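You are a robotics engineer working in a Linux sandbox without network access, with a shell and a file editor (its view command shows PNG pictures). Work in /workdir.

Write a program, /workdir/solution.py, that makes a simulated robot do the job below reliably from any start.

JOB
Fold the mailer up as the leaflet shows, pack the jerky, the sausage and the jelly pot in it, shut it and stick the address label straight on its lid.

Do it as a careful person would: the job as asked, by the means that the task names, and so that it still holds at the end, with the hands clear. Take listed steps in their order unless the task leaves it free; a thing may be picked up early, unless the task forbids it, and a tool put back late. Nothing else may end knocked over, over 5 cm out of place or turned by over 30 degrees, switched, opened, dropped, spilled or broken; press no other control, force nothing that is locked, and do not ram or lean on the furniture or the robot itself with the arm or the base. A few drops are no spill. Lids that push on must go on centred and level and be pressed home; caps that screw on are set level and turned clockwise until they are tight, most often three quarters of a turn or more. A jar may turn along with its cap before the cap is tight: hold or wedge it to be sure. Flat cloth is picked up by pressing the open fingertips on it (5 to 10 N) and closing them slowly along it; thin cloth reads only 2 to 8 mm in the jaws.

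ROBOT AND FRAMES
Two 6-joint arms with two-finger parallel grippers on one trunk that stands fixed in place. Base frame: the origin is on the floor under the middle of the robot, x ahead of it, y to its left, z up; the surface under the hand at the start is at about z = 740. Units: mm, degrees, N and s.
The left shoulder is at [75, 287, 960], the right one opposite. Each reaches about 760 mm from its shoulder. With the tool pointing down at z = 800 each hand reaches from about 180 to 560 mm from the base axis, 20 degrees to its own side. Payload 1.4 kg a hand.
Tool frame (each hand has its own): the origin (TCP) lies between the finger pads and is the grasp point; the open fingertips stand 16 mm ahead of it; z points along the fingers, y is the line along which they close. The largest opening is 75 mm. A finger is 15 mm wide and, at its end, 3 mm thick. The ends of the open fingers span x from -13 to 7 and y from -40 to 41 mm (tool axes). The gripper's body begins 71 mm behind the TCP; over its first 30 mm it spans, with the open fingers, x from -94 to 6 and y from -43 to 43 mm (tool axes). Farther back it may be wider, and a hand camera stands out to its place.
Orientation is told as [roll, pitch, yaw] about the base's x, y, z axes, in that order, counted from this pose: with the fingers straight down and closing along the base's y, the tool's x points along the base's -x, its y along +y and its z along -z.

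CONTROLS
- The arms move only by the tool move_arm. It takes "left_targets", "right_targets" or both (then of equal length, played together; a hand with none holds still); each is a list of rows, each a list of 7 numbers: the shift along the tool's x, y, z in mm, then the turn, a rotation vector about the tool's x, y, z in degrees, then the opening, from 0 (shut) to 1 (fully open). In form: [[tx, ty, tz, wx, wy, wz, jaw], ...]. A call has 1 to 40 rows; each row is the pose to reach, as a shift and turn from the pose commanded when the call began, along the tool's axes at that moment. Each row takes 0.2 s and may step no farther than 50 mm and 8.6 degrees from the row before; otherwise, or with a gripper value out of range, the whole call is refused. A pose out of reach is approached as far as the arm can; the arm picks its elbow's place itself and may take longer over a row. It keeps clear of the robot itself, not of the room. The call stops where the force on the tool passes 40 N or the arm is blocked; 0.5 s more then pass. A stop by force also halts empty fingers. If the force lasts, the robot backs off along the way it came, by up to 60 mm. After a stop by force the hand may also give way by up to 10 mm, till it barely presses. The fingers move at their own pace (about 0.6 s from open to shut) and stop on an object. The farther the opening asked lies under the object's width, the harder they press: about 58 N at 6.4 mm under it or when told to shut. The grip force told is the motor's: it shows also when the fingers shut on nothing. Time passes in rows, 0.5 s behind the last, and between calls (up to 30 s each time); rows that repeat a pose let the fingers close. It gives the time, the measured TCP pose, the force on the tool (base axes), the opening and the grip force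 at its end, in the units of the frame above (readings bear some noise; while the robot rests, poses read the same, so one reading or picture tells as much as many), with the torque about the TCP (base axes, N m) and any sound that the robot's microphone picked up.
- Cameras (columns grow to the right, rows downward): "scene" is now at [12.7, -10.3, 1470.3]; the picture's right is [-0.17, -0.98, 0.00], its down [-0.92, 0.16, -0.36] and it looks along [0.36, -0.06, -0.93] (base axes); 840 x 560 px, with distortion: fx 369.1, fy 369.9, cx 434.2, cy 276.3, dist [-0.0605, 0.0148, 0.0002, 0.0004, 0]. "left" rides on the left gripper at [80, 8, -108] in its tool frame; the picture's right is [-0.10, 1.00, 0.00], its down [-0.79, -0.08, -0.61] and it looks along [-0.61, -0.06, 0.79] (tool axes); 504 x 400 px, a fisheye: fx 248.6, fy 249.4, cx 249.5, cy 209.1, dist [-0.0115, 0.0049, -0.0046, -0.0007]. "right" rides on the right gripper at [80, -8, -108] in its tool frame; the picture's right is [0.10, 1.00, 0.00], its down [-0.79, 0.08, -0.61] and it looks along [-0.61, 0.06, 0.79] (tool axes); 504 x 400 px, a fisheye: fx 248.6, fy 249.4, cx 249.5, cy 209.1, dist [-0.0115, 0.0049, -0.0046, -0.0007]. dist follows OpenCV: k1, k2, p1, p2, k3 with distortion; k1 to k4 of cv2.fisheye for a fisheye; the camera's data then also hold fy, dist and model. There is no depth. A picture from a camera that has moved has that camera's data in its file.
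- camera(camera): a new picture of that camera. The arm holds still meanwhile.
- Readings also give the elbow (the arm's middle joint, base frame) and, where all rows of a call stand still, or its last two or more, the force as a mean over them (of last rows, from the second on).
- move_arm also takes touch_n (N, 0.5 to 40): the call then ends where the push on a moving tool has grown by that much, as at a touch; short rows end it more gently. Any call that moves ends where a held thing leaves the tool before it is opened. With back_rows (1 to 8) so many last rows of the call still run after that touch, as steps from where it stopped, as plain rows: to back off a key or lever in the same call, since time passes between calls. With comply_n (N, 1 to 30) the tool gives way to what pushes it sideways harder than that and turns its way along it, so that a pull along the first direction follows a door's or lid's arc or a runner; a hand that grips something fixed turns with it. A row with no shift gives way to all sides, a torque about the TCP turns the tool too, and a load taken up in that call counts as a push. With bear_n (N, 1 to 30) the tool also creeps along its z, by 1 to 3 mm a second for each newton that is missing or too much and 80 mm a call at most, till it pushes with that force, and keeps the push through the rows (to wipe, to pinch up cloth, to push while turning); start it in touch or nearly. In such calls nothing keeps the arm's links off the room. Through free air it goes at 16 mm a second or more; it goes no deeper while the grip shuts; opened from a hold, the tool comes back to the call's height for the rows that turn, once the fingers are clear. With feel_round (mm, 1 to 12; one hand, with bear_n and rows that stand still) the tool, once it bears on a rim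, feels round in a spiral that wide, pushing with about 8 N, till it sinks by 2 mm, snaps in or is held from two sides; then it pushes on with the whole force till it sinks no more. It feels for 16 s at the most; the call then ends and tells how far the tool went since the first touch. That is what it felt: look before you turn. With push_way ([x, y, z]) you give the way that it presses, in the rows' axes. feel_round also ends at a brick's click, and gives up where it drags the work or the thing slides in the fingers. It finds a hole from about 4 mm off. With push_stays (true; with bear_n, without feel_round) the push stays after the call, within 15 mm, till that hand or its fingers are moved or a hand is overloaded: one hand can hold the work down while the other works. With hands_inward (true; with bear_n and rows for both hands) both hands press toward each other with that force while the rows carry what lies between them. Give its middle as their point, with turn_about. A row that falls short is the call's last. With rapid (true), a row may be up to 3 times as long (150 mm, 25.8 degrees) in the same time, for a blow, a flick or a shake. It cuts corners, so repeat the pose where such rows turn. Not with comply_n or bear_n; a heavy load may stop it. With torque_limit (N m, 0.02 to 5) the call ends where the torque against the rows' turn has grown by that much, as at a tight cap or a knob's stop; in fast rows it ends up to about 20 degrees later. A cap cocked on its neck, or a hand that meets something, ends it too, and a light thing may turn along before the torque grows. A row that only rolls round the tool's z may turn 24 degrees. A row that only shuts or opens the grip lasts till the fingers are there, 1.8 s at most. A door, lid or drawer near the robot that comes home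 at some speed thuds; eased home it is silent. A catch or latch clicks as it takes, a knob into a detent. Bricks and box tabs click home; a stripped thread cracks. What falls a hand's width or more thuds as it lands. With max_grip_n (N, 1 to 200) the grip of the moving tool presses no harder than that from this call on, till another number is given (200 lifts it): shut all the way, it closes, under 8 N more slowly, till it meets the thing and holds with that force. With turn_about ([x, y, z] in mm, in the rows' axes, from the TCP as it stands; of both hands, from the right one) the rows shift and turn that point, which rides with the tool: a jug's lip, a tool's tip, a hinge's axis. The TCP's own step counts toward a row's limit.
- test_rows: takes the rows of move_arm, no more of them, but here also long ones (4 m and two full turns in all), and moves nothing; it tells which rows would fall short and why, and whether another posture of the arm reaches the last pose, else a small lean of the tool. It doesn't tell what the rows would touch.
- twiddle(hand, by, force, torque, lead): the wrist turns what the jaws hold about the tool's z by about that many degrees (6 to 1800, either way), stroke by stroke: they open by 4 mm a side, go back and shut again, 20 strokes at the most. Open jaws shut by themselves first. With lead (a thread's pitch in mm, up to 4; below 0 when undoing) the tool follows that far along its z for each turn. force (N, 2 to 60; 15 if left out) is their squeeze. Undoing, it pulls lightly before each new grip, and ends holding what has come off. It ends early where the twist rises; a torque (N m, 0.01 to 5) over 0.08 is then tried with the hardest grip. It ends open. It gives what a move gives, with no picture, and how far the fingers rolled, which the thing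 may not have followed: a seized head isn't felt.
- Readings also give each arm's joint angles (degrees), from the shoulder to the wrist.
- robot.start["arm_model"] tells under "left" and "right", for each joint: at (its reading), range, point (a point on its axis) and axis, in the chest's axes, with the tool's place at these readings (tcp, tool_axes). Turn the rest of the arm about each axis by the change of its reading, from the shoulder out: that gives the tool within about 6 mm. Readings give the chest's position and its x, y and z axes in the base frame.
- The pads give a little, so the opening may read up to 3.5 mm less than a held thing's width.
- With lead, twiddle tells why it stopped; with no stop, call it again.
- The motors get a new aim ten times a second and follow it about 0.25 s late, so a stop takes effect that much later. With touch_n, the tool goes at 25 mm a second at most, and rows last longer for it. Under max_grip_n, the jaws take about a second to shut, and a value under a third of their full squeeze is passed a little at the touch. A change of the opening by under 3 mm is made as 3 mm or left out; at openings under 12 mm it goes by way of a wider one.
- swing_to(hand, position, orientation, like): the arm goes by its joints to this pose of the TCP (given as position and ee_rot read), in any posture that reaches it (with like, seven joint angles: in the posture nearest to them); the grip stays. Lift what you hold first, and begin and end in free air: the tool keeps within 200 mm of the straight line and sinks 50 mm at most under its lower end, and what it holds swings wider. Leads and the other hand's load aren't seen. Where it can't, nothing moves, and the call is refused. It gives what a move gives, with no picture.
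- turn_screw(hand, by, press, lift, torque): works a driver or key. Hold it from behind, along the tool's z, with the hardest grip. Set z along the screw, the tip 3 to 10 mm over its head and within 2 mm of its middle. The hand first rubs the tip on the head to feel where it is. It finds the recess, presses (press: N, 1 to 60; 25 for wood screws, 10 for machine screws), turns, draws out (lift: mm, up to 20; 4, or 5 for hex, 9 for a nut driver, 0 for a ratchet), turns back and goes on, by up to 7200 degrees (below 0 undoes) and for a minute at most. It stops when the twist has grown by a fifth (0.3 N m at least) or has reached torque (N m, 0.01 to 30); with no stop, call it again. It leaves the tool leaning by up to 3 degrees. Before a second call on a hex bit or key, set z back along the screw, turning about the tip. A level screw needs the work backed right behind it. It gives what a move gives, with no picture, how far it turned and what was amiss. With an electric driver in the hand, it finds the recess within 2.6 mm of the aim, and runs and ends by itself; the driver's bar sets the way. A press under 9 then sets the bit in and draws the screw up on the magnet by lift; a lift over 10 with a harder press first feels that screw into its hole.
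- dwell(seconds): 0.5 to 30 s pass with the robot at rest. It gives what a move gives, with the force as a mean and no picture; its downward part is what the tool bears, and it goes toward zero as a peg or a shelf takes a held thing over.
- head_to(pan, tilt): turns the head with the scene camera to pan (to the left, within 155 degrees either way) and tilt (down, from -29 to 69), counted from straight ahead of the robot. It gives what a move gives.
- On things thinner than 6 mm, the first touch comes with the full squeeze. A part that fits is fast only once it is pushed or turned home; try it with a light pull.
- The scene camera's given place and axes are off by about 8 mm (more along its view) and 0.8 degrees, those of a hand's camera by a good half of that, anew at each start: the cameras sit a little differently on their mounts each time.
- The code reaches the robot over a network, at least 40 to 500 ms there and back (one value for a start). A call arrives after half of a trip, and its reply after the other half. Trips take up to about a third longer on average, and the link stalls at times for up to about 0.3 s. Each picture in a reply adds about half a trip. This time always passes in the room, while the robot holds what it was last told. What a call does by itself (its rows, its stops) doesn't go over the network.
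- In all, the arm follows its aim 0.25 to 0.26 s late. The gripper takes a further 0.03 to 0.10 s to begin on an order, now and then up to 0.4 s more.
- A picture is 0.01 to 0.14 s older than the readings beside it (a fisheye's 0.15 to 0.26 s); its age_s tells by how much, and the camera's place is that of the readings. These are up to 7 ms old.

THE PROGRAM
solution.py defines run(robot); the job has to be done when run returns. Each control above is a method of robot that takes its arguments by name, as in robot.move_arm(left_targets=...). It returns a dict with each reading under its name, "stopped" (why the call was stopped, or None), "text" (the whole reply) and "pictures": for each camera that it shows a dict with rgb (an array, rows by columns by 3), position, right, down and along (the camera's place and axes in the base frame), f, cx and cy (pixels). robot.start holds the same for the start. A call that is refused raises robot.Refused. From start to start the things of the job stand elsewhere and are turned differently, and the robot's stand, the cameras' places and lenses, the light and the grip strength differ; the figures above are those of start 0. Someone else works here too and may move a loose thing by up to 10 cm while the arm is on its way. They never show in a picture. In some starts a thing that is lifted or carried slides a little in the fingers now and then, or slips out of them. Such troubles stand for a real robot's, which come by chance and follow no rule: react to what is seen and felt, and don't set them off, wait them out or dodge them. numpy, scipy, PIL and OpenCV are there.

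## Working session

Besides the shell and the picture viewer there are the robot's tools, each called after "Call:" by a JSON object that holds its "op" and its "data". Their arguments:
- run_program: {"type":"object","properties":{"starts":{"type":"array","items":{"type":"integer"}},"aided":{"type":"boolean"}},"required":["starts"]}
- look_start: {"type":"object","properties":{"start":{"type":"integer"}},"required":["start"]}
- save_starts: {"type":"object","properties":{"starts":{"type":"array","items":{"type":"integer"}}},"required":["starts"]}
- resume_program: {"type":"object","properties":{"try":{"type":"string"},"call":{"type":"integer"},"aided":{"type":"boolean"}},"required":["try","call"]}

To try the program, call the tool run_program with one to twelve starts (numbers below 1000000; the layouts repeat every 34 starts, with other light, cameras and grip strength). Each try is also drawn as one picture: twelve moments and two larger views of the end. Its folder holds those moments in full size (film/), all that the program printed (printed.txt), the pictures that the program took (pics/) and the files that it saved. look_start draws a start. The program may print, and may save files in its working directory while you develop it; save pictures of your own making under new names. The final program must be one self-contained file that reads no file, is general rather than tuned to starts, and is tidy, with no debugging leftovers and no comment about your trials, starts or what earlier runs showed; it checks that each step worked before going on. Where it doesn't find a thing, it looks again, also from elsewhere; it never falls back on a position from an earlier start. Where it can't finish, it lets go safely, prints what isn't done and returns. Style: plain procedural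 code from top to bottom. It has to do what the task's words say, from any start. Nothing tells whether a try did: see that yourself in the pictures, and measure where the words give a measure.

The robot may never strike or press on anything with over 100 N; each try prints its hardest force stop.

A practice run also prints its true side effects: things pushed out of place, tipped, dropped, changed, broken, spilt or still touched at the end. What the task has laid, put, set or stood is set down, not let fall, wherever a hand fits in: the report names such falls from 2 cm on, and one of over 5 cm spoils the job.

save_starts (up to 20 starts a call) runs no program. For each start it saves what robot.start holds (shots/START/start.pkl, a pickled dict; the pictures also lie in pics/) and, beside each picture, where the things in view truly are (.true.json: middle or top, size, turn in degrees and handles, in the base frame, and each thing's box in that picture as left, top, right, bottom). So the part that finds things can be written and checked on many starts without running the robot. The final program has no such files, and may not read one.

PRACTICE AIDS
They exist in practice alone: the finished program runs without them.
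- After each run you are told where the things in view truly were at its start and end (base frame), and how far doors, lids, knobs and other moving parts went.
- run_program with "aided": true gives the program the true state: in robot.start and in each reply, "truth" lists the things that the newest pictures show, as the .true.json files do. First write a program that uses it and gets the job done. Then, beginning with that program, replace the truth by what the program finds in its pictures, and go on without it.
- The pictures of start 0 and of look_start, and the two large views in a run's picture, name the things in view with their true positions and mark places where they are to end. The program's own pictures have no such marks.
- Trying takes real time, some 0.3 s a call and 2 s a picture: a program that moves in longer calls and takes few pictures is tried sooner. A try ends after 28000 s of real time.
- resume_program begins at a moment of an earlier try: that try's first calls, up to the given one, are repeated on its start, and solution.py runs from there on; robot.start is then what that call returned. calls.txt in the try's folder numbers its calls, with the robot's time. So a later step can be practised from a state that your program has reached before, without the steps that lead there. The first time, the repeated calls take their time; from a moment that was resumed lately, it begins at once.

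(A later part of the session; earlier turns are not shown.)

```bash
cd /workdir && cat src/2_vision.py
```

```text
# ---------------------------------------------------------------- pictures

def take_picture(camera):
    """A view: the camera's place and the picture's colours, measured against the table's."""
    view = SimpleNamespace(**call('camera', camera=camera)['pictures'][camera], camera=camera)
    view.eye = view.read_eye = vec(*view.position)
    view.axes = view.read_axes = np.column_stack([view.right, view.down, view.along])
    if camera in SIDE:
        p, R = read_pose(camera)
        view.q, view.gap = read_joints(camera), jaw_gap(camera)
        view.read_eye, view.read_axes = R.T @ (view.eye - p), R.T @ view.axes
    red, green, blue = cv2.split(cv2.GaussianBlur(view.rgb.astype(np.float32), (0, 0), .8) + 1)
    warmth, greenness = np.log(red / blue), np.log(green / np.sqrt(red * blue))
    lit = red + green + blue > 90
    table_warmth = np.percentile(cv2.blur(warmth, (7, 7))[lit], 6)
    view.warmth = (warmth - table_warmth) / .8  # 0 on the table, 1 on card, about 0.4 on grey
    bare = lit & (np.abs(view.warmth) < .1)
    view.greenness = greenness - np.median(greenness[bare])
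    view.light = green / np.median(green[bare])
    view.redness = red - np.exp(table_warmth) * blue  # zero on the table, in light or shade
    view.table = (view.warmth < .22) & (np.abs(view.greenness) < .08) & (view.light > .3)
    view.card = (np.abs(view.warmth - 1.1) < .35) & (np.abs(view.greenness) < .09)
    return placed(view, S.errors[camera])


def placed(view, errors):
    """The view with its camera where it truly is, given these errors of its mount and arm."""
    p, R = true_pose(view.camera, view.q, errors) if view.camera in SIDE else (np.zeros(3), np.eye(3))
    return SimpleNamespace(**{**vars(view), 'eye': p + R @ (view.read_eye + errors[-6:-3]),
                              'axes': R @ from_turn(errors[-3:]) @ view.read_axes})


def project(view, points):
    x, y, z = np.moveaxis((points - view.eye) @ view.axes, -1, 0)
    k = view.dist
    if view.model == 'fisheye':
        r = np.hypot(x, y) + 1e-9
        angle = np.arctan2(r, z)
        a = np.minimum(angle, 1.4) ** 2
        scale = angle * (1 + a * (k[0] + a * (k[1] + a * (k[2] + a * k[3])))) / r
        u, v = x * scale, y * scale
    else:
        x, y = x / z, y / z
        a = x * x + y * y
        scale = 1 + a * (k[0] + a * (k[1] + a * k[4]))
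        u = x * scale + 2 * k[2] * x * y + k[3] * (a + 2 * x * x)
        v = y * scale + 2 * k[3] * x * y + k[2] * (a + 2 * y * y)
    return np.stack([view.f * u + view.cx, view.fy * v + view.cy], -1)


def sample(image, pixels, outside=0):
    return map_coordinates(image, [pixels[..., 1], pixels[..., 0]], order=1, cval=outside)


def square(half, cell):
    """A level grid of offsets; rows run along y and columns along x."""
    line = np.arange(-round(half / cell), round(half / cell) + 1) * cell
    return np.stack([*np.meshgrid(line, line), np.zeros((len(line),) * 2)], -1)


def draw(shape, polygons):
    mask = np.zeros(shape, np.uint8)
    for polygon in polygons:
        cv2.fillPoly(mask, [np.round(polygon * 16).astype(np.int32)], 1, shift=4)
    return mask


def closed_line(corners, spacing):
    """Points along a polygon, its corners among them."""
    corners = vec(*corners)
    return np.vstack([np.linspace(a, b, int(np.linalg.norm(b - a) / spacing) + 1, endpoint=False)
                      for a, b in zip(corners, np.roll(corners, -1, 0))])


def find_table(view):
    """Note the table's rectangle, short of the leaflet at its back."""
    ground = vec(500, 0, TABLE_Z) + square(800, 5)
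    bare = sample(view.table.astype(np.float32), project(view, ground)) > .9
    bare = cv2.morphologyEx(bare.astype(np.uint8), cv2.MORPH_OPEN, np.ones((5, 5)))
    _, blobs, stats, _ = cv2.connectedComponentsWithStats(bare)
    near = (ground[..., 0] > 100) & (ground[..., 0] < 700)
    points = ground[(blobs > 0) & (stats[blobs, cv2.CC_STAT_AREA] > 1500) & near][:, :2]
    if len(points) < 4000:
        raise Failure('the table is not in sight')
    S.table = SimpleNamespace(front=np.percentile(points[:, 0], .5) + 5, back=750,
                              left=np.percentile(points[:, 1], 99.7), right=np.percentile(points[:, 1], .3))


def over_table(view):
    """The part of the picture that has the table as its background."""
    t = S.table
    rim = closed_line([(t.front, t.left, TABLE_Z), (t.back, t.left, TABLE_Z),
                       (t.back, t.right, TABLE_Z), (t.front, t.right, TABLE_Z)], 20)
    return draw(view.table.shape, [project(view, rim)]) > 0


def match(view, layers, stencil, middle, half, turns, cell):
    """The best score, place and turn of a flat stencil laid on the level plane through `middle`."""
    reach = 85
    ground = middle + square(half + reach, cell)
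    pixels = project(view, ground)
    maps = np.dstack([sample(layer.astype(np.float32), pixels) for layer in layers])
    offsets, best = square(reach, cell), (-np.inf, middle, 0)
    for turn in turns:
        along, across, _ = np.moveaxis(np.abs(offsets @ rot(Z, turn)), -1, 0)
        weights = np.dstack(stencil(along, across)).astype(np.float32)
        score = cv2.matchTemplate(maps, weights / weights.clip(0).sum(), cv2.TM_CCORR)
        row, column = np.unravel_index(score.argmax(), score.shape)
        if score.max() > best[0]:
            best = score.max(), ground[row + len(offsets) // 2, column + len(offsets) // 2], turn
    return best


def inside(distance):
    """1 within a border and 0 beyond it, with a soft step; `distance` counts outward."""
    return np.clip(.5 - distance / 2, 0, 1)


def jerky_stencil(along, across):
    box, sticker = (inside(np.maximum(along - a, across - b)) for a, b in ((50, 26), (42, 19.5)))
    return box - 1.5 * sticker, .3 * sticker - .6 * (box - sticker)


def sausage_stencil(along, across):
    out = np.hypot(np.maximum(along - 51, 0), across) - 19
    band = inside(along - 28)
    return inside(out) * (2 - 2 * band) - inside(out - 8) * (1 - band), (2 * inside(out) - inside(out - 6)) * band * .5


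def jelly_stencil(along, across):
    out = np.hypot(along, across) - 23
    return [2 * inside(out) - inside(out - 7)]


def label_stencil(along, across):
    out = np.maximum(along - 42, across - 30)
    return [2 * inside(out) - inside(out - 8) - .8 * inside(out + 7)]


# size: length, width, height; face: the height of what its stencil shows
THINGS = {
    'sausage': SimpleNamespace(size=(140, 38, 36), face=18, stencil=sausage_stencil, colours=('red', 'cream')),
    'jerky': SimpleNamespace(size=(100, 52, 20), face=20, stencil=jerky_stencil, colours=('green', 'cream')),
    'jelly pot': SimpleNamespace(size=(46, 46, 38), face=37, stencil=jelly_stencil, colours=('gold',)),
    'label': SimpleNamespace(size=(84, 60, 0), face=75, stencil=label_stencil, colours=('white',)),
}
FOODS = ('sausage', 'jerky', 'jelly pot')


def colour(view, name):
    warmth, greenness, light = view.warmth, view.greenness, view.light
    return {'red': (warmth > .8) & (greenness < -.11),
            'green': (warmth < .85) & (greenness > .12) & (light < 1),
            'gold': (warmth > .75) & (greenness > .06) & (light > .45),
            'cream': (np.abs(warmth - .55) < .25) & (np.abs(greenness) < .12) & (light > .95),
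            'white': (np.abs(warmth - .35) < .3) & (light > 1.25)}[name]


def find_thing(view, name, near, half, raised=0):
    """A food or the label within `half` of a place: its middle at table height and its turn, or None."""
    thing = THINGS[name]
    layers = [colour(view, shade) for shade in thing.colours]
    middle = vec(near[0], near[1], TABLE_Z + raised + thing.face)
    turns = [0] if name == 'jelly pot' else np.arange(-90, 90, 5)
    _, middle, turn = match(view, layers, thing.stencil, middle, half, turns, 3)
    score, middle, turn = match(view, layers, thing.stencil, middle, 6, turn + np.arange(-5, 5.1, .5), 1)
    found = SimpleNamespace(place=vec(*middle[:2], TABLE_Z), turn=turn, score=score)
    return found if score > (.55 if name == 'label' else .4) else None


# ---------------------------------------------------------------- the model of the card

def card_panels():
    """name: (parent, a point of its hinge, the way it reaches out from there, its flat outline)."""
    def mirrored(half):
        return half + [(-x, y) for x, y in half[::-1]]

    panels = {
        'floor': (None, (0, 0), (1, 0), mirrored([(100.9, -61.5), (100.9, 61.5)])),
        'front': ('floor', (0, -61.5), (0, -1), mirrored([(97.5, -61.5), (97.5, -131.3), (11, -131.3), (6, -122.5)])),
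        'back': ('floor', (0, 61.5), (0, 1), mirrored([(97.5, 61.5), (97.5, 130.7)])),
        'lid': ('back', (0, 130.7), (0, 1), mirrored([(90, 130.7), (90, 250)])),
        'flap': ('lid', (0, 250), (0, 1), mirrored([(85, 250), (85, 294), (80, 305), (72, 311), (63, 313.2)])),
    }
    ear = [(97.5, 64.5), (152, 64.5), (156, 69.5), (156, 112.5), (131, 126.5), (97.5, 128.8)]
    wing = [(90, 132.5), (101, 135), (111, 139.5), (120, 146), (131, 156.5), (150, 184), (150, 221.7), (90, 244.5)]
    for side, s in (('left', -1), ('right', 1)):
        for name, parent, hinge, outline in (
                ('front ear', 'front', 97.5, [(x, -y) for x, y in ear]),
                ('back ear', 'back', 97.5, ear),
                ('wing', 'lid', 90, wing),
                ('outer', 'floor', 100.9, [(100.9, -63), (169.7, -63), (169.7, 63), (100.9, 63)]),
                ('top', side + ' outer', 169.7, [(169.7, -59), (176.6, -58.5), (176.6, 58.5), (169.7, 59)]),
                ('inner', side + ' top', 176.6, [(176.6, -58.5), (245.5, -55.6), (245.5, 55.6), (176.6, 58.5)])):
            panels[f'{side} {name}'] = (parent, (s * hinge, 0), (s, 0), [(s * x, y) for x, y in outline])
    return panels


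PANELS = card_panels()
RIMS = {name: closed_line([(x, y, 1.5) for x, y in panel[3]], 7) for name, panel in PANELS.items()}
RIM_ENDS = np.cumsum([len(rim) for rim in RIMS.values()])[:-1]
RIM_NEXT = np.concatenate([np.roll(part, -1) for part in np.split(np.arange(sum(map(len, RIMS.values()))), RIM_ENDS)])
HINGES = list(PANELS)[1:]


def card_points(box):
    """The rims of all panels and their normals; box holds x, y, yaw and each hinge's angle."""
    frames = {'floor': (rot(Z, box['yaw']), vec(box['x'], box['y'], TABLE_Z))}
    for name in HINGES:
        parent, hinge, (dx, dy), _ = PANELS[name]
        (R, p), fold, hinge = frames[parent], rot((dy, -dx, 0), box[name]), vec(*hinge, 1.5)
        frames[name] = R @ fold, p + R @ (hinge - fold @ hinge)
    return (np.vstack([RIMS[name] @ R.T + p for name, (R, p) in frames.items()]),
            np.vstack([np.tile(R[:, 2], (len(RIMS[name]), 1)) for name, (R, _) in frames.items()]))


def silhouette(view, points):
    return draw(view.table.shape, np.split(project(view, points), RIM_ENDS))


def box_point(x, y, z):
    return vec(S.box['x'], S.box['y'], TABLE_Z) + box_way(x, y, z)


def box_way(x, y, z):
    return rot(Z, S.box['yaw']) @ vec(x, y, z)


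def in_box(point):
    return (point - box_point(0, 0, 0)) @ rot(Z, S.box['yaw'])


def card_evidence(view):
    """1 where the picture shows card, -1 where it shows the table."""
    return (view.card & over_table(view)).astype(np.float32) - view.table


def best_shift(evidence, mask, reach):
    """The score of the best shift of a mask over the evidence, and that shift in pixels."""
    padded = cv2.copyMakeBorder(evidence, reach, reach, reach, reach, cv2.BORDER_CONSTANT)
    score = cv2.matchTemplate(padded, mask.astype(np.float32), cv2.TM_CCORR)
    _, best, _, shift = cv2.minMaxLoc(score)
    return best, vec(*shift) - reach


def search_box(view, turns, reach):
    """Shift and turn the whole model to where it covers the card in the scene picture best."""
    evidence, tries = card_evidence(view), []
    for turn in turns:
        box = {**S.box, 'yaw': wrap(S.box['yaw'] + turn)}
        tries.append((*best_shift(evidence, silhouette(view, card_points(box)[0]), reach), box))
    _, shift, S.box = max(tries, key=lambda item: item[0])
    ground = box_point(0, 0, 0) + square(3 * reach, 2).reshape(-1, 3)
    miss = project(view, ground) - project(view, box_point(0, 0, 0)) - shift
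    S.box['x'], S.box['y'], _ = ground[np.argmin(np.hypot(*miss.T))]


def rim_edges(view, box, reach):
    """Where the card's outline against the table is seen, within `reach` pixels of the model's.

    Gives the rim points concerned, their face (+-1.5 mm), their outward normals in the picture
    and the seen edge's coordinate along each normal.
    """
    points, normals = card_points(box)
    mask = (silhouette(view, points + 1.5 * normals) | silhouette(view, points - 1.5 * normals)).astype(np.float32)
    middles = (points + points[RIM_NEXT]) / 2
    pixels = project(view, middles)
    across = unit((project(view, points[RIM_NEXT]) - project(view, points)) @ [[0, 1], [-1, 0]] + 1e-9)
    index, outward = np.tile(np.arange(len(points)), 2), np.vstack([across, -across])
    thick = (project(view, middles + 1.5 * normals) - pixels)[index]
    face = np.sign((thick * outward).sum(1))
    pixels = pixels[index] + face[:, None] * thick
    free = sum(sample(mask, pixels + k * outward, 1) for k in (2, 4)) < .05
    index, outward, face, pixels = index[free], outward[free], face[free], pixels[free]

    offsets = np.arange(-reach - 4, reach + 4.1, .5)
    scan = pixels[:, None] + offsets[:, None] * outward[:, None]
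    warmth, redness = sample(view.warmth, scan, .5), sample(view.redness, scan)
    card_to_table = (np.minimum(warmth[:, :-14], warmth[:, 2:-12]) > .72) & \
                    (np.maximum(warmth[:, 12:-2], warmth[:, 14:]) < .27)
    fall, offsets = redness[:, 5:-9] - redness[:, 9:-5], offsets[8:-8]
    before, here, after = fall[:, :-2], fall[:, 1:-1], fall[:, 2:]
    peak = card_to_table[:, 1:-1] & (here >= before) & (here > after)
    exact = offsets + .25 * (before - after) / np.minimum(before - 2 * here + after, -1e-6)
    nearest = np.argmin(np.where(peak, np.abs(offsets), np.inf), 1)
    seen = (pixels * outward).sum(1) + exact[np.arange(len(index)), nearest]
    found = peak.any(1)
    return SimpleNamespace(index=index[found], face=1.5 * face[found], outward=outward[found], seen=seen[found])


def edge_misses(view, edges, points, normals):
    spots = (points[edges.index] + points[RIM_NEXT[edges.index]]) / 2 + edges.face[:, None] * normals[edges.index]
    return (project(view, spots) * edges.outward).sum(1) - edges.seen


def solve(misses, x, mean, spread, scale, rounds=2):
    """Gauss-Newton steps on misses (pixels), shy of those beyond `scale`, with a prior on x."""
    for _ in range(rounds):
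        miss = misses(x)
        slope = np.column_stack([misses(x + .01 * d) - miss for d in np.diag(spread)]) / .01
        weight = .25 / (1 + (miss / scale) ** 2)
        normal = slope.T @ (slope * weight[:, None]) + np.eye(len(x))
        x = x - spread * np.linalg.solve(normal, slope.T @ (weight * miss) + (x - mean) / spread)
    return x


def fit_edges(model, mean, spread, reaches):
    """Fit x, where model(x) gives a box and views, to the card's outline; gives x and the edges used."""
    x = mean
    for reach in reaches:
        box, views = model(x)
        edges = [rim_edges(view, box, reach) for view in views]

        def misses(trial):
            trial_box, trial_views = model(trial)
            card = card_points(trial_box)
            return np.concatenate([edge_misses(view, part, *card) for view, part in zip(trial_views, edges)])

        x = solve(misses, x, mean, spread, reach / 4)
    return x, edges


def fit_box(views, loose=()):
    """Bring the model in line with the views; `loose` names the hinges that may have moved far."""
    names = ['x', 'y', 'yaw'] + HINGES
    spread = vec(10, 10, 5, *(15 if name in loose else 1 if abs(S.box[name]) < 5 else 4 for name in HINGES))
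    x, edges = fit_edges(lambda x: (dict(zip(names, x)), views), vec(*(S.box[name] for name in names)),
                         spread, (10, 6, 3, 3))
    S.box = dict(zip(names, x))
    return edges


def disagreement(view):
    """The share of the card in the picture that the model does not account for, either way."""
    evidence, mask = card_evidence(view), silhouette(view, card_points(S.box)[0])
    wrong = np.where(mask > 0, evidence < 0, evidence > 0).astype(np.uint8)
    wrong = cv2.erode(wrong, np.ones((3, 3))) & cv2.dilate(mask, np.ones((41, 41)))
    return wrong.sum() / max(1, (mask * np.abs(evidence)).sum())


def scan_hinges(views, ranges):
    """Try each of these hinges through its range and keep the angle that covers the card best."""
    evidence = [card_evidence(view) for view in views]

    def score(name, angle):
        points = card_points({**S.box, name: angle})[0]
        cover = sum(cv2.sumElems(part * silhouette(view, points))[0] for view, part in zip(views, evidence))
        return cover - 2 * abs(angle - S.box[name])

    for name, (low, high) in 2 * list(ranges.items()):
        S.box[name] = max([S.box[name], *np.arange(low, high + 1, 5.)], key=lambda angle: score(name, angle))


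def look(*hands, **ranges):
    """Update the model from the scene camera and these hands' cameras.

    Each range is (expected, lowest, highest) for a hinge that was just worked on.
    """
    views = [take_picture(camera) for camera in ('scene', *hands)]
    ranges = {name.replace('_', ' '): limits for name, limits in ranges.items()}
    S.box.update({name: limits[0] for name, limits in ranges.items()})
    start = S.box.copy()
    for turns, reach in (((), 0), ((-10, -5, 0, 5, 10), 25), (range(-60, 61, 5), 90)):
        if reach:
            S.box = start.copy()
            search_box(views[0], turns, reach)
        scan_hinges(views, {name: limits[1:] for name, limits in ranges.items()})
        fit_box(views, ranges)
        if disagreement(views[0]) < .015:
            break
    return views


# ---------------------------------------------------------------- calibration

SCENE_SPREAD = vec(10, 10, 12, .8, .8, .8)
# For the left hand, mirrored for the right: fingertips, bearing and size of the tilt, camera's bearing.
CALIBRATION_POSES = (((400, 190, 880), -90, 10, 100), ((380, 60, 870), -90, 45, 90), ((470, 110, 890), -10, 40, 100),
                     ((400, 120, 870), -90, 45, 180), ((340, 40, 900), 0, 5, 170), ((450, -60, 880), -30, 40, 200),
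                     ((350, 130, 890), 160, 10, 130))


def find_blank():
    """Find the table and the flat blank, and fit the scene camera's place to its outline."""
    view = take_picture('scene')
    find_table(view)
    S.box = {'x': 400, 'y': -50, 'yaw': 0, **dict.fromkeys(HINGES, 0)}
    for turns, reach in ((range(0, 360, 10), 170), (range(0, 360, 6), 60), (range(-12, 13, 2), 30)):
        search_box(view, turns, reach)

    def model(x):
        return {**S.box, 'x': x[0], 'y': x[1], 'yaw': x[2]}, [placed(view, x[3:])]

    x, (edges,) = fit_edges(model, np.r_[S.box['x'], S.box['y'], S.box['yaw'], S.errors['scene']],
                            np.r_[30, 30, 10, SCENE_SPREAD], (12, 8, 5, 3, 3))
    S.box, (view,) = model(x)
    S.errors['scene'] = x[3:]
    return (view, edges) if len(edges.seen) > 100 and disagreement(view) < .05 else None


def outline_in_hand_view(view):
    """The blank's edges in a picture whose camera is some degrees off its reading."""
    _, shift = best_shift(card_evidence(view), silhouette(view, card_points(S.box)[0]), 45)
    guess = np.r_[0, 0, 0, view.axes @ np.degrees(vec(shift[1], -shift[0], 0) / view.f)]

    def model(x):
        return S.box, [SimpleNamespace(**{**vars(view), 'eye': view.eye + x[:3], 'axes': from_turn(x[3:]) @ view.axes})]

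    return fit_edges(model, guess, vec(8, 8, 8, 3, 3, 3), (25, 15, 8, 4, 3))[1][0]


def fingertips_in(views):
    """Pairs of a corner of an open fingertip, in the tool's frame, and the pixel that shows it."""
    first, pairs = views[0], []
    for s in (1, -1):
        corner = vec(7, s * (first.gap / 2 + 1.2), TIP[2])
        expected = project(SimpleNamespace(**{**vars(first), 'eye': first.read_eye, 'axes': first.read_axes}), corner)
        pixels = expected + square(22, .25)[..., :2]
        patches = [sample(view.light, pixels) for view in views]
        shade = np.mean([patch / np.percentile(patch, 70) for patch in patches], 0)
        dark = (shade < (np.percentile(shade, 4) + np.percentile(shade, 70)) / 2).astype(np.uint8)
        blobs = cv2.connectedComponents(dark)[1]
        finger = pixels[blobs == np.bincount(blobs[-1], dark[-1]).argmax()]
        end = finger[finger[:, 1] < finger[:, 1].min() + 2]
        if np.ptp(end[:, 0]) < 9:
            pairs.append((corner, vec(end[:, 0].mean(), end[:, 1].min())))
    return pairs


def adjust(sightings):
    """Fit the blank's place and the errors of all cameras and arms to the sightings together."""
    fingertips = {hand: fingertips_in([view for view, _ in sightings if view.camera == hand]) for hand in SIDE}

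    def unpack(x):
        return {**S.box, 'x': x[0], 'y': x[1], 'yaw': x[2]}, {'scene': x[3:9], 'left': x[9:24], 'right': x[24:]}

    def misses(x):
        box, errors = unpack(x)
        card, parts = card_points(box), []
        for view, edges in sightings:
            view = placed(view, errors[view.camera])
            parts.append(edge_misses(view, edges, *card))
            if view.camera in SIDE:
                p, R = true_pose(view.camera, view.q, errors[view.camera])
                parts += [2 * (project(view, p + R @ corner) - pixel) for corner, pixel in fingertips[view.camera]]
        return np.concatenate(parts)

    mean = np.r_[S.box['x'], S.box['y'], S.box['yaw'], np.zeros(36)]
    x = np.r_[mean[:3], S.errors['scene'], np.zeros(30)]
    for scale in (100, 5, 1.5):
        x = solve(misses, x, mean, np.r_[30, 30, 10, SCENE_SPREAD, ARM_SPREAD, ARM_SPREAD], scale)
    S.box, S.errors = unpack(x)
    return np.median(np.abs(misses(x)))


def calibrate():
    """Show the flat blank to each hand's camera from several sides."""
    for pan, tilt in ((0, 62), (-8, 66), (8, 58)):
        call('head_to', pan=pan, tilt=tilt)
        S.errors = {'scene': np.zeros(6), 'left': np.zeros(15), 'right': np.zeros(15)}
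        park('left', 'right')
        sightings = [find_blank()]
        if not sightings[0]:
            continue
        for hand, s in SIDE.items():
            for point, bearing, lead, camera_side in CALIBRATION_POSES:
                R = tilted(rot(Z, s * bearing) @ X, lead, rot(Z, s * camera_side) @ X)
                travel(hand, tip(vec(1, s, 1) * point, R, OPEN))
                dwell(.5)
                view = take_picture(hand)
                sightings.append((view, outline_in_hand_view(view)))
            park(hand)
        before = box_point(0, 250, 0), box_point(0, -130, 0)
        look()
        undisturbed = np.abs(np.subtract(before, (box_point(0, 250, 0), box_point(0, -130, 0)))).max() < 3
        if undisturbed and adjust(sightings) < .8:
            return
    raise Failure('the flat blank was not found, or the cameras could not be calibrated on it')
```

```bash
cd /workdir && cat src/3_room.py src/9_run.py dev/harness.py dev/build.py dev/log.sh
```

```text
# ---------------------------------------------------------------- finding and carrying the foods

GRIP_FORCE = 8
GRIP_HEIGHT = {'sausage': 9, 'jerky': 7, 'jelly pot': 14}  # of the fingertips over the thing's foot
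MAP_CORNER, MAP_CELL, MAP_SHAPE = vec(0, -900), 4, (450, 250)


def locate(name):
    """Find a food or the label anywhere on the table, from more than one side if need be."""
    hand = 'right' if name == 'label' else 'left'
    s, best = SIDE[hand], None
    for camera, spot in (('scene', None), (hand, None), (hand, (400, 330)), (hand, (400, 130)), (hand, (330, 480))):
        if spot:
            travel(hand, tip(vec(spot[0], s * spot[1], 960), DOWN, OPEN))
        found = find_thing(take_picture(camera), name, (450, s * 270), 380)
        if found and (not best or found.score > best.score):
            best = found
        if best and best.score > .58:
            break
    if not best:
        raise Failure(f'the {name} was not found')
    S.things[name] = best
    return best


def locate_nearby(name):
    """Find a food with the left hand's camera near where it was, or else anywhere."""
    found = find_thing(take_picture('left'), name, S.things[name].place, 130)
    if not found or found.score < .5:
        park('left')
        return locate(name)
    S.things[name] = found
    return found


def rectangle(place, turn, length, width):
    corners = vec([1, 1, 0], [-1, 1, 0], [-1, -1, 0], [1, -1, 0]) * (length / 2, width / 2, 0)
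    return place + corners @ rot(Z, turn).T


def footprint(name):
    return rectangle(S.things[name].place, S.things[name].turn, *THINGS[name].size[:2])


def label_way():
    """The direction from the label's free end, which faces the robot, into the feeder."""
    way = rot(Z, S.things['label'].turn) @ X
    return way * np.sign(way[0])


def feeder_outline():
    label = S.things['label']
    return closed_line(rectangle(label.place + 42 * label_way(), label.turn, 120, 120), 10)


def room_from(polygons):
    """A function that tells how far points on the table lie from the nearest of these polygons."""
    taken = draw(MAP_SHAPE, [(polygon[:, :2] - MAP_CORNER) / MAP_CELL for polygon in polygons])
    distance = cv2.distanceTransform(1 - taken, cv2.DIST_L2, 5).clip(0, 100) * MAP_CELL
    return lambda points: sample(distance, (points[..., :2] - MAP_CORNER) / MAP_CELL)


def room_from_others(name):
    return room_from([footprint(other) for other in FOODS if other != name and other not in S.packed])


def holding_pose(name, place, R, lift=0):
    return tip(place + Z * (GRIP_HEIGHT[name] + lift), R)


def can_set(name, place, R):
    return all(ease('left', holding_pose(name, place, R, lift)) > 4 for lift in (0, 45, 90))


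def grasps(name, tilts):
    """Tool axes with which the left hand can take a food where it lies, the best first."""
    thing, room, options = S.things[name], room_from_others(name), []
    reach = THINGS[name].size[1] / 2 + 14
    for turn in range(0, 360, 20) if name == 'jelly pot' else (thing.turn, thing.turn + 180):
        way = rot(Z, turn) @ X
        fingers = thing.place + vec([7, reach, 0], [7, -reach, 0], [-20, reach, 0], [-20, -reach, 0]) @ frame(-Z, way).T
        for tilt in tilts:
            R = tilted(-way, tilt, way)
            if can_set(name, thing.place, R):
                joints = min(20, margin('left', holding_pose(name, thing.place, R)))
                options.append((abs(tilt) - joints - 4 * min(12, room(fingers).min()), R))
    return [R for _, R in sorted(options, key=lambda option: option[0])]


def rake_in(name):
    """Draw a food that no grasp reaches toward the middle of the left arm's range."""
    thing = S.things[name]
    way = unit(vec(450, 380, TABLE_Z) - thing.place)
    behind = thing.place + way * (((footprint(name) - thing.place) @ way).min() - 14) + 10 * Z
    outward = unit((thing.place - shoulder('left')) * (1, 1, 0))
    R = max((tilted(outward, tilt, -outward) for tilt in range(-30, 51, 10)),
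            key=lambda axes: min(20, ease('left', tip(behind, axes)), ease('left', tip(behind + 60 * Z, axes))) - axes[2, 2])
    travel('left', tip(behind + 60 * Z, R, 25), 100)
    move('left', tip(behind, R), tip(behind + 85 * way, R), tip(behind + 75 * way + 70 * Z, R), step=10)


def pick(name, plan):
    """Take a food with the left hand. plan() gives the tool axes to use and what else goes with them."""
    width = THINGS[name].size[1]
    for _ in range(5):
        choice = plan()
        if not choice:
            return None
        R, place, turn = choice[0], S.things[name].place, S.things[name].turn
        travel('left', (*holding_pose(name, place, R, 60)[:2], min(OPEN, width + 22)), 100)
        seen = locate_nearby(name)
        turned = 0 if name == 'jelly pot' else wrap(2 * (seen.turn - turn)) / 2
        if np.linalg.norm(seen.place - place) > 15 or abs(turned) > 8 or np.linalg.norm(where('left') - place) > 100:
            continue
        R = rot(Z, turned) @ R
        over, down = (holding_pose(name, seen.place, R, lift) for lift in (40, 0))
        move('left', over)
        trail = (where('left') - over[0] - R @ TIP) * (1, 1, 0)
        move('left', (down[0] - .7 * trail, R, None), step=12)
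        if where('left')[2] < TABLE_Z + GRIP_HEIGHT[name] + 7:
            jaws('left', 0, max_grip_n=GRIP_FORCE)
            if abs(jaw_gap('left') - width) < 9:
                move('left', holding_pose(name, seen.place, R, 48), step=15)
                if holds(name):
                    return rot(Z, -turned) @ R, *choice[1:]
            jaws('left', min(OPEN, width + 22))
        move('left', holding_pose(name, seen.place, R, 90))
        locate_nearby(name)
    raise Failure(f'the {name} could not be picked up')


def holds(name):
    return abs(jaw_gap('left') - THINGS[name].size[1]) < 12


def free_spot(name, keep_out):
    """A grasp for a food and the handiest place outside `keep_out` where that grasp can set it."""
    thing, others = S.things[name], room_from_others(name)
    outline = closed_line(footprint(name), 15) - thing.place
    places = vec(450, 450, TABLE_Z) + square(260, 13).reshape(-1, 3)
    options = []
    for turn in [0] if name == 'jelly pot' else np.arange(0, 180, 15):
        points = places[:, None] + outline @ rot(Z, turn).T
        on_table = (points[..., 0].min(1) > S.table.front + 8) & (points[..., 1].max(1) < S.table.left - 12) & \
                   (points[..., 0].max(1) < S.table.back - 15)
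        room = np.minimum(keep_out(points).min(1) - 12, others(points).min(1) - 30)
        cost = np.abs(np.hypot(*(places - shoulder('left'))[:, :2].T) - 350).clip(110) - 3 * room.clip(0, 12) + \
            .15 * np.linalg.norm(places - thing.place, axis=1)
        options += [(cost[i], places[i], turn) for i in np.flatnonzero(on_table & (room > 0))]
    ways = grasps(name, (0, 10, 20, 30, 40, 50, -10, -20, -30))
    for _, place, turn in sorted(options, key=lambda option: option[0])[:150]:
        for R in ways[:12]:
            for spin in (0, 30, -30, 60, -60, 90, -90) if name == 'jelly pot' else (turn, turn + 180):
                if can_set(name, place, rot(Z, spin) @ R):
                    return R, place, spin
    return None


def set_aside(name, keep_out):
    """Move a food to a free place within easy reach."""
    choice = pick(name, lambda: free_spot(name, keep_out))
    if choice:
        R, place, spin = choice
        R = rot(Z, spin) @ R
        travel('left', holding_pose(name, place, R, 48))
        if holds(name):
            move('left', holding_pose(name, place, R, 12), holding_pose(name, place, R), step=10)
        jaws('left', min(OPEN, THINGS[name].size[1] + 20))
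        move('left', holding_pose(name, place, R, 90))
        S.things[name].place = place
    else:
        rake_in(name)
    locate_nearby(name)


# ---------------------------------------------------------------- making room and laying out the blank

BLANK_MIDDLE = vec(0, 45, 0)
BLANK_RADIUS = 280


def choose_spots():
    """Where the floor is to lie for the walls, for the right side and for the rest: clear of the feeder."""
    x = max(385, S.table.front + 80)
    dx, y = (feeder_outline() - (x, 0, 0))[:, :2].T

    def clear_of_disc(radius):
        return np.max(y + np.sqrt((radius ** 2 - dx ** 2).clip(0)), where=np.abs(dx) < radius, initial=-999)

    def clear_of_hook(reach):
        return np.max(y + reach + 140, where=(dx > -70) & (dx < 150), initial=-999)

    walls = max(-30, clear_of_disc(BLANK_RADIUS + 12) - BLANK_MIDDLE[1], clear_of_disc(265), clear_of_hook(131))
    rest = max(-30, np.max(y + 250, where=np.abs(dx) < 200, initial=-999))
    S.spots = {'walls': (x, walls, 0), 'right': (x, max(walls, clear_of_hook(247)), -90), 'rest': (x, rest, -90)}


def blank_route():
    """Poses of the blank from where it lies to its place for the walls: first shifted, then turned."""
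    x, y, yaw = S.spots['walls']
    start, goal = box_point(*BLANK_MIDDLE), vec(x, y, TABLE_Z) + BLANK_MIDDLE
    corner = vec(start[0], goal[1], TABLE_Z) if goal[1] > start[1] else vec(goal[0], start[1], TABLE_Z)
    corner = (start + goal) / 4 + corner / 2
    turn = wrap(yaw - S.box['yaw'])
    route = [(middle, S.box['yaw']) for a, b in ((start, corner), (corner, goal))
             for middle in np.linspace(a, b, int(np.linalg.norm(b - a) / 20) + 1, endpoint=False)]
    return route + [(goal, S.box['yaw'] + part) for part in np.linspace(0, turn, int(abs(turn) / 6) + 2)]


def work_area():
    """Room from all that the card and the hands will sweep on the table."""
    boxes = []
    for middle, yaw in blank_route():
        x, y, _ = middle - rot(Z, yaw) @ BLANK_MIDDLE
        boxes.append({**S.box, 'x': x, 'y': y, 'yaw': yaw})
    for x, y, yaw in np.linspace(S.spots['walls'], S.spots['right'], 13):
        boxes.append({**S.box, 'x': x, 'y': y, 'yaw': yaw, 'back': 90, 'front': 90})
    x, y, _ = S.spots['walls']
    hooks = [rectangle(vec(x + 42, y + 225, 0), 0, 150, 450), rectangle(vec(x + 35, S.spots['rest'][1] + 190, 0), 0, 150, 380)]
    return room_from(hooks + [rim for box in boxes for rim in np.split(card_points(box)[0], RIM_ENDS)])


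def make_room():
    """Move the foods that lie where the mailer is to be folded."""
    locate('label')
    choose_spots()
    for name in FOODS:
        locate(name)
    for _ in range(9):
        keep_out = work_area()
        in_the_way = [name for name in FOODS if keep_out(closed_line(footprint(name), 10)).min() < 4]
        if not in_the_way:
            return
        set_aside(next((name for name in in_the_way if free_spot(name, keep_out)), in_the_way[0]), keep_out)
    raise Failure('the foods could not be moved out of the way')


def drag_blank():
    """Press two fingertips on the blank and take it as far along its route as one hand can."""
    route, options = blank_route(), []
    for hand in SIDE:
        for heading in range(0, 360, 20):
            for tilt in (0, 15, 30):
                poses = []
                for middle, yaw in route:
                    way = rot(Z, heading + yaw) @ X
                    pose = tip(middle + 3 * Z, tilted(-way, tilt, way), OPEN, x=6 * (tilt > 0))
                    if min(ease(hand, pose), ease(hand, (pose[0] + 60 * Z, pose[1]))) < 12:
                        break
                    poses.append(pose)
                if poses:
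                    options.append((len(poses) - tilt / 20 + min(30, ease(hand, poses[-1])) / 40, hand, poses))
    if not options:
        raise Failure('the blank lies out of reach')
    _, hand, poses = max(options, key=lambda option: option[0])
    p, R, _ = poses[0]
    travel(hand, (p + 60 * Z, R, OPEN), 100)
    look(hand)
    if np.linalg.norm(box_point(*BLANK_MIDDLE) - route[0][0]) < 10:
        move(hand, (p + 10 * Z, R, None), lean(hand, poses[0], -8 * Z), step=12)
        pushes = [lean(hand, b, -8 * Z + 3.5 * (b[0] + b[1] @ TIP - a[0] - a[1] @ TIP) / 20) for a, b in zip(poses, poses[1:])]
        move(hand, *pushes, lean(hand, poses[-1], -8 * Z), step=15, turn=7)
        R = poses[-1][1]
        move(hand, tip(where(hand) + 5 * Z, R), tip(where(hand) + 100 * Z, R), step=15)
        middle, yaw = route[len(poses) - 1]
        S.box['x'], S.box['y'], _ = middle - rot(Z, yaw) @ BLANK_MIDDLE
        S.box['yaw'] = wrap(yaw)
    park(hand)
    look('left', 'right')


def is_at(spot, slack=15, turn=4):
    x, y, yaw = S.spots[spot]
    return np.hypot(S.box['x'] - x, S.box['y'] - y) < slack and abs(wrap(S.box['yaw'] - yaw)) < turn


def lay_out_blank():
    """Bring the blank in front of the robot, its lid to the left."""
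    for _ in range(8):
        if is_at('walls'):
            return
        drag_blank()
    raise Failure('the blank could not be laid out')


# ---------------------------------------------------------------- the job

STEPS = (
    ('finding the blank', calibrate),
    ('making room', make_room),
    ('laying out the blank', lay_out_blank),
)


def begin(robot):
    S.robot, S.reply = robot, robot.start
    S.command = {hand: (*read_pose(hand), min(OPEN, jaw_gap(hand))) for hand in SIDE}
    S.errors = {'scene': np.zeros(6), 'left': np.zeros(15), 'right': np.zeros(15)}
    S.adrift, S.things, S.packed, S.clicks = set(SIDE), {}, [], 0
import sys,os,glob,pickle,time,traceback; sys.path.insert(0,'/workdir/dev')
import numpy as np, cv2, main
from main import *
np.set_printoptions(precision=1,suppress=True,linewidth=200)
SH={'front':('front wall','F'),'back':('back wall','B'),'lid':('lid','lid'),'flap':('tuck flap','tf')}
for s in('left','right'):
    for a,b,c in(('front ear','front ear','fe'),('back ear','back ear','be'),('wing','lid wing','w'),('outer','outer wall','o'),('top','wall top','t'),('inner','inner wall','i')): SH[f'{s} {a}']=(f'{s} {b}',s[0]+c)
H=SimpleNamespace(n=0,truth={},now={},last={},verbose=0,dump=0,k=0)
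def tang(n):
    t=H.now.get('mailer '+SH[n][0]); return t['now'] if t else None
def changes():
    o=[]; m=H.now.get('mailer')
    if m:
        v=(*m['centre'],m['yaw'],m['tilt'])
        if np.abs(np.subtract(v,H.last.get('M',0))).max()>1.5: H.last['M']=v; o.append('M%.0f,%.0f,%.0f y%.0f t%.0f'%(v[0],v[1],v[2]-741,v[3],v[4]))
    for n in SH:
        a=tang(n)
        if a is not None and abs(a-H.last.get(n,0))>1.4: H.last[n]=a; o.append(f'{SH[n][1]}={a:.0f}')
    for n in FOODS+('address label','label feeder'):
        t=H.now.get(n)
        if t:
            v=(*t['centre'],t['yaw'],t['tilt'])
            if np.abs(np.subtract(v,H.last.get(n,0))).max()>2: H.last[n]=v; o.append(n[:5]+'%.0f,%.0f,%.0f y%.0f t%.0f'%(v[0],v[1],v[2]-740,v[3],v[4]))
    return ' '.join(o)
def caller():
    f=[x for x in traceback.extract_stack() if x.filename.endswith('main.py') and x.name not in('call','send','move','move_hands','jaws','dwell','take_picture','travel','park','look','<listcomp>')]
    return f'{f[-1].name}:{f[-1].lineno}' if f else ''
class Spy:
    def __init__(s,r): s.r=r; s.start=r.start; s.Refused=r.Refused
    def __getattr__(s,n):
        def f(**k):
            r=getattr(s.r,n)(**k); H.n+=1
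            if r.get('truth') is not None: H.now={t['name']:t for t in r['truth']}; H.truth.update(H.now)
            c=changes(); x=[f'{k}:{r[k]}'[:150] for k in r if 'out of reach' in k or k=='heard']+([f"STOP {r['stopped']}"[:110]] if r.get('stopped') else [])
            if (c and n!='camera') or x or (H.verbose and n=='move_arm'):
                hs=[h for h in SIDE if h+'_targets' in k]; old=S.reply; t=''
                if hs and hasattr(S,'box'):
                    S.reply=r; t=' '.join(f"{h[0]}{in_box(where(h)).round().astype(int)}g{jaw_gap(h):.0f}".replace('  ',' ') for h in hs); S.reply=old
                print(f"  {H.n} {caller()} {c}",t,*x)
            elif c: print(f"  {H.n} seen {c}")
            return r
        return f
def overlay(v):
    im=v.rgb[...,::-1].copy(); g=np.log(.45)/np.log(np.clip(np.median(im)/255,.1,.8)); im=(255*(im/255.)**min(1,g)).astype(np.uint8)
    im=cv2.resize(im,None,fx=2,fy=2,interpolation=cv2.INTER_CUBIC); uv=project(v,card_points(S.box)[0])*2+.5
    for p in np.split(uv,RIM_ENDS): cv2.polylines(im,[(p*16).astype(np.int32)],True,(0,255,0),1,cv2.LINE_AA,4)
    return im
_look=main.look
def look(*a,**k):
    t0=time.process_time(); before=dict(S.box); V=_look(*a,**k); m=H.truth.get('mailer'); o=''
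    if m:
        T={n:(H.truth.get('mailer '+SH[n][0]) or {}).get('now') for n in SH}
        o=f"err {S.box['x']-m['centre'][0]:.1f},{S.box['y']-m['centre'][1]:.1f},{wrap(S.box['yaw']-m['yaw']):.1f} "+' '.join(f"{SH[n][1]}={S.box[n]:.0f}/{T[n]:.0f}" for n in SH if T[n] is not None and (abs(S.box[n]-T[n])>3 or n.replace(' ','_') in k))
    else: o=f"{S.box['x']:.0f},{S.box['y']:.0f},{S.box['yaw']:.0f} "+' '.join(f"{SH[n][1]}={S.box[n]:.0f}" for n in SH if abs(S.box[n]-before[n])>3)
    print(f"  {H.n} LOOK {caller()} d{disagreement(V[0]):.3f} {time.process_time()-t0:.1f}s",o)
    if H.dump: pickle.dump(dict(before=before,after=dict(S.box),a=a,k=k,table=S.table,truth=dict(H.truth),views=[{x:y for x,y in vars(v).items() if not(isinstance(y,np.ndarray) and y.ndim==2 and y.size>9)} for v in V]),open(f'look{H.n:04d}.pkl','wb'))
    return V
main.look=look
_ft=main.find_thing
def find_thing(view,name,*a,**k):
    f=_ft(view,name,*a,**k); t=H.now.get('address label' if name=='label' else name)
    print(f"  {H.n} find {name} {view.camera}",f and f"{f.score:.2f} "+(f"err {(f.place-t['centre'])[:2]} {wrap(2*(f.turn-t['yaw']-90*(name=='label')))/2*(name!='jelly pot'):.0f}" if t else f"{f.place[:2]} {f.turn}")); return f
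main.find_thing=find_thing
def key(r): return vec(r['time'],sum(r['left_position']),sum(r['right_position']),sum(r['left_ee_rot']),sum(r['right_ee_rot']))
def drive(robot,stop=99,verbose=0,dump=1,steps=None,after=None):
    begin(Spy(robot)); k=0; out=sys.stdout; t00=time.time(); log=[]
    if robot.start['time']>0:
        d=lambda f:np.abs((vec(*map(float,os.path.basename(f)[:-4].split('_')))-key(robot.start))*[.5,3,3,3,3]).sum()-1e-5*(os.path.getmtime(f)-time.time())
        f=min(glob.glob('/workdir/dev/ck2/*.pkl'),key=d); a,b=pickle.load(open(f,'rb')); vars(S).update(a); vars(H).update(b); k=H.k; print('checkpoint',round(d(f),1),k,H.n)
    H.verbose=verbose; H.dump=dump; steps=steps or main.STEPS
    sys.stdout=open('log.txt','w')
    try:
        for i in range(k,len(steps)+1):
            H.k=i
            if i: pickle.dump(({k:v for k,v in vars(S).items() if k not in('robot','reply')},vars(H)),open('/workdir/dev/ck2/%.1f_%.1f_%.1f_%.1f_%.1f.pkl'%tuple(key(S.reply)),'wb'))
            log.append(f'{i}@{H.n}')
            if i>=min(stop,len(steps)): break
            print(f"== {i} {steps[i][0]} call {H.n} t{S.reply['time']:.0f} real {time.time()-t00:.0f}"); steps[i][1]()
        if after: after()
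    except Failure as e: print('FAILURE',e); log.append(f'FAILURE {e}')
    except Exception: traceback.print_exc(file=sys.stdout); log.append(traceback.format_exc()[-500:])
    finally: sys.stdout.close(); sys.stdout=out
    print(*log,f'real {time.time()-t00:.0f}s')
import glob
open('/workdir/dev/main.py','w').write(''.join(open(f).read() for f in sorted(glob.glob('/workdir/src/*.py'))).rstrip()+'\n')
#!/bin/bash
d=$(ls -d /workdir/runs/${1}* | sort | tail -1); echo $d; cat $d/log.txt
```

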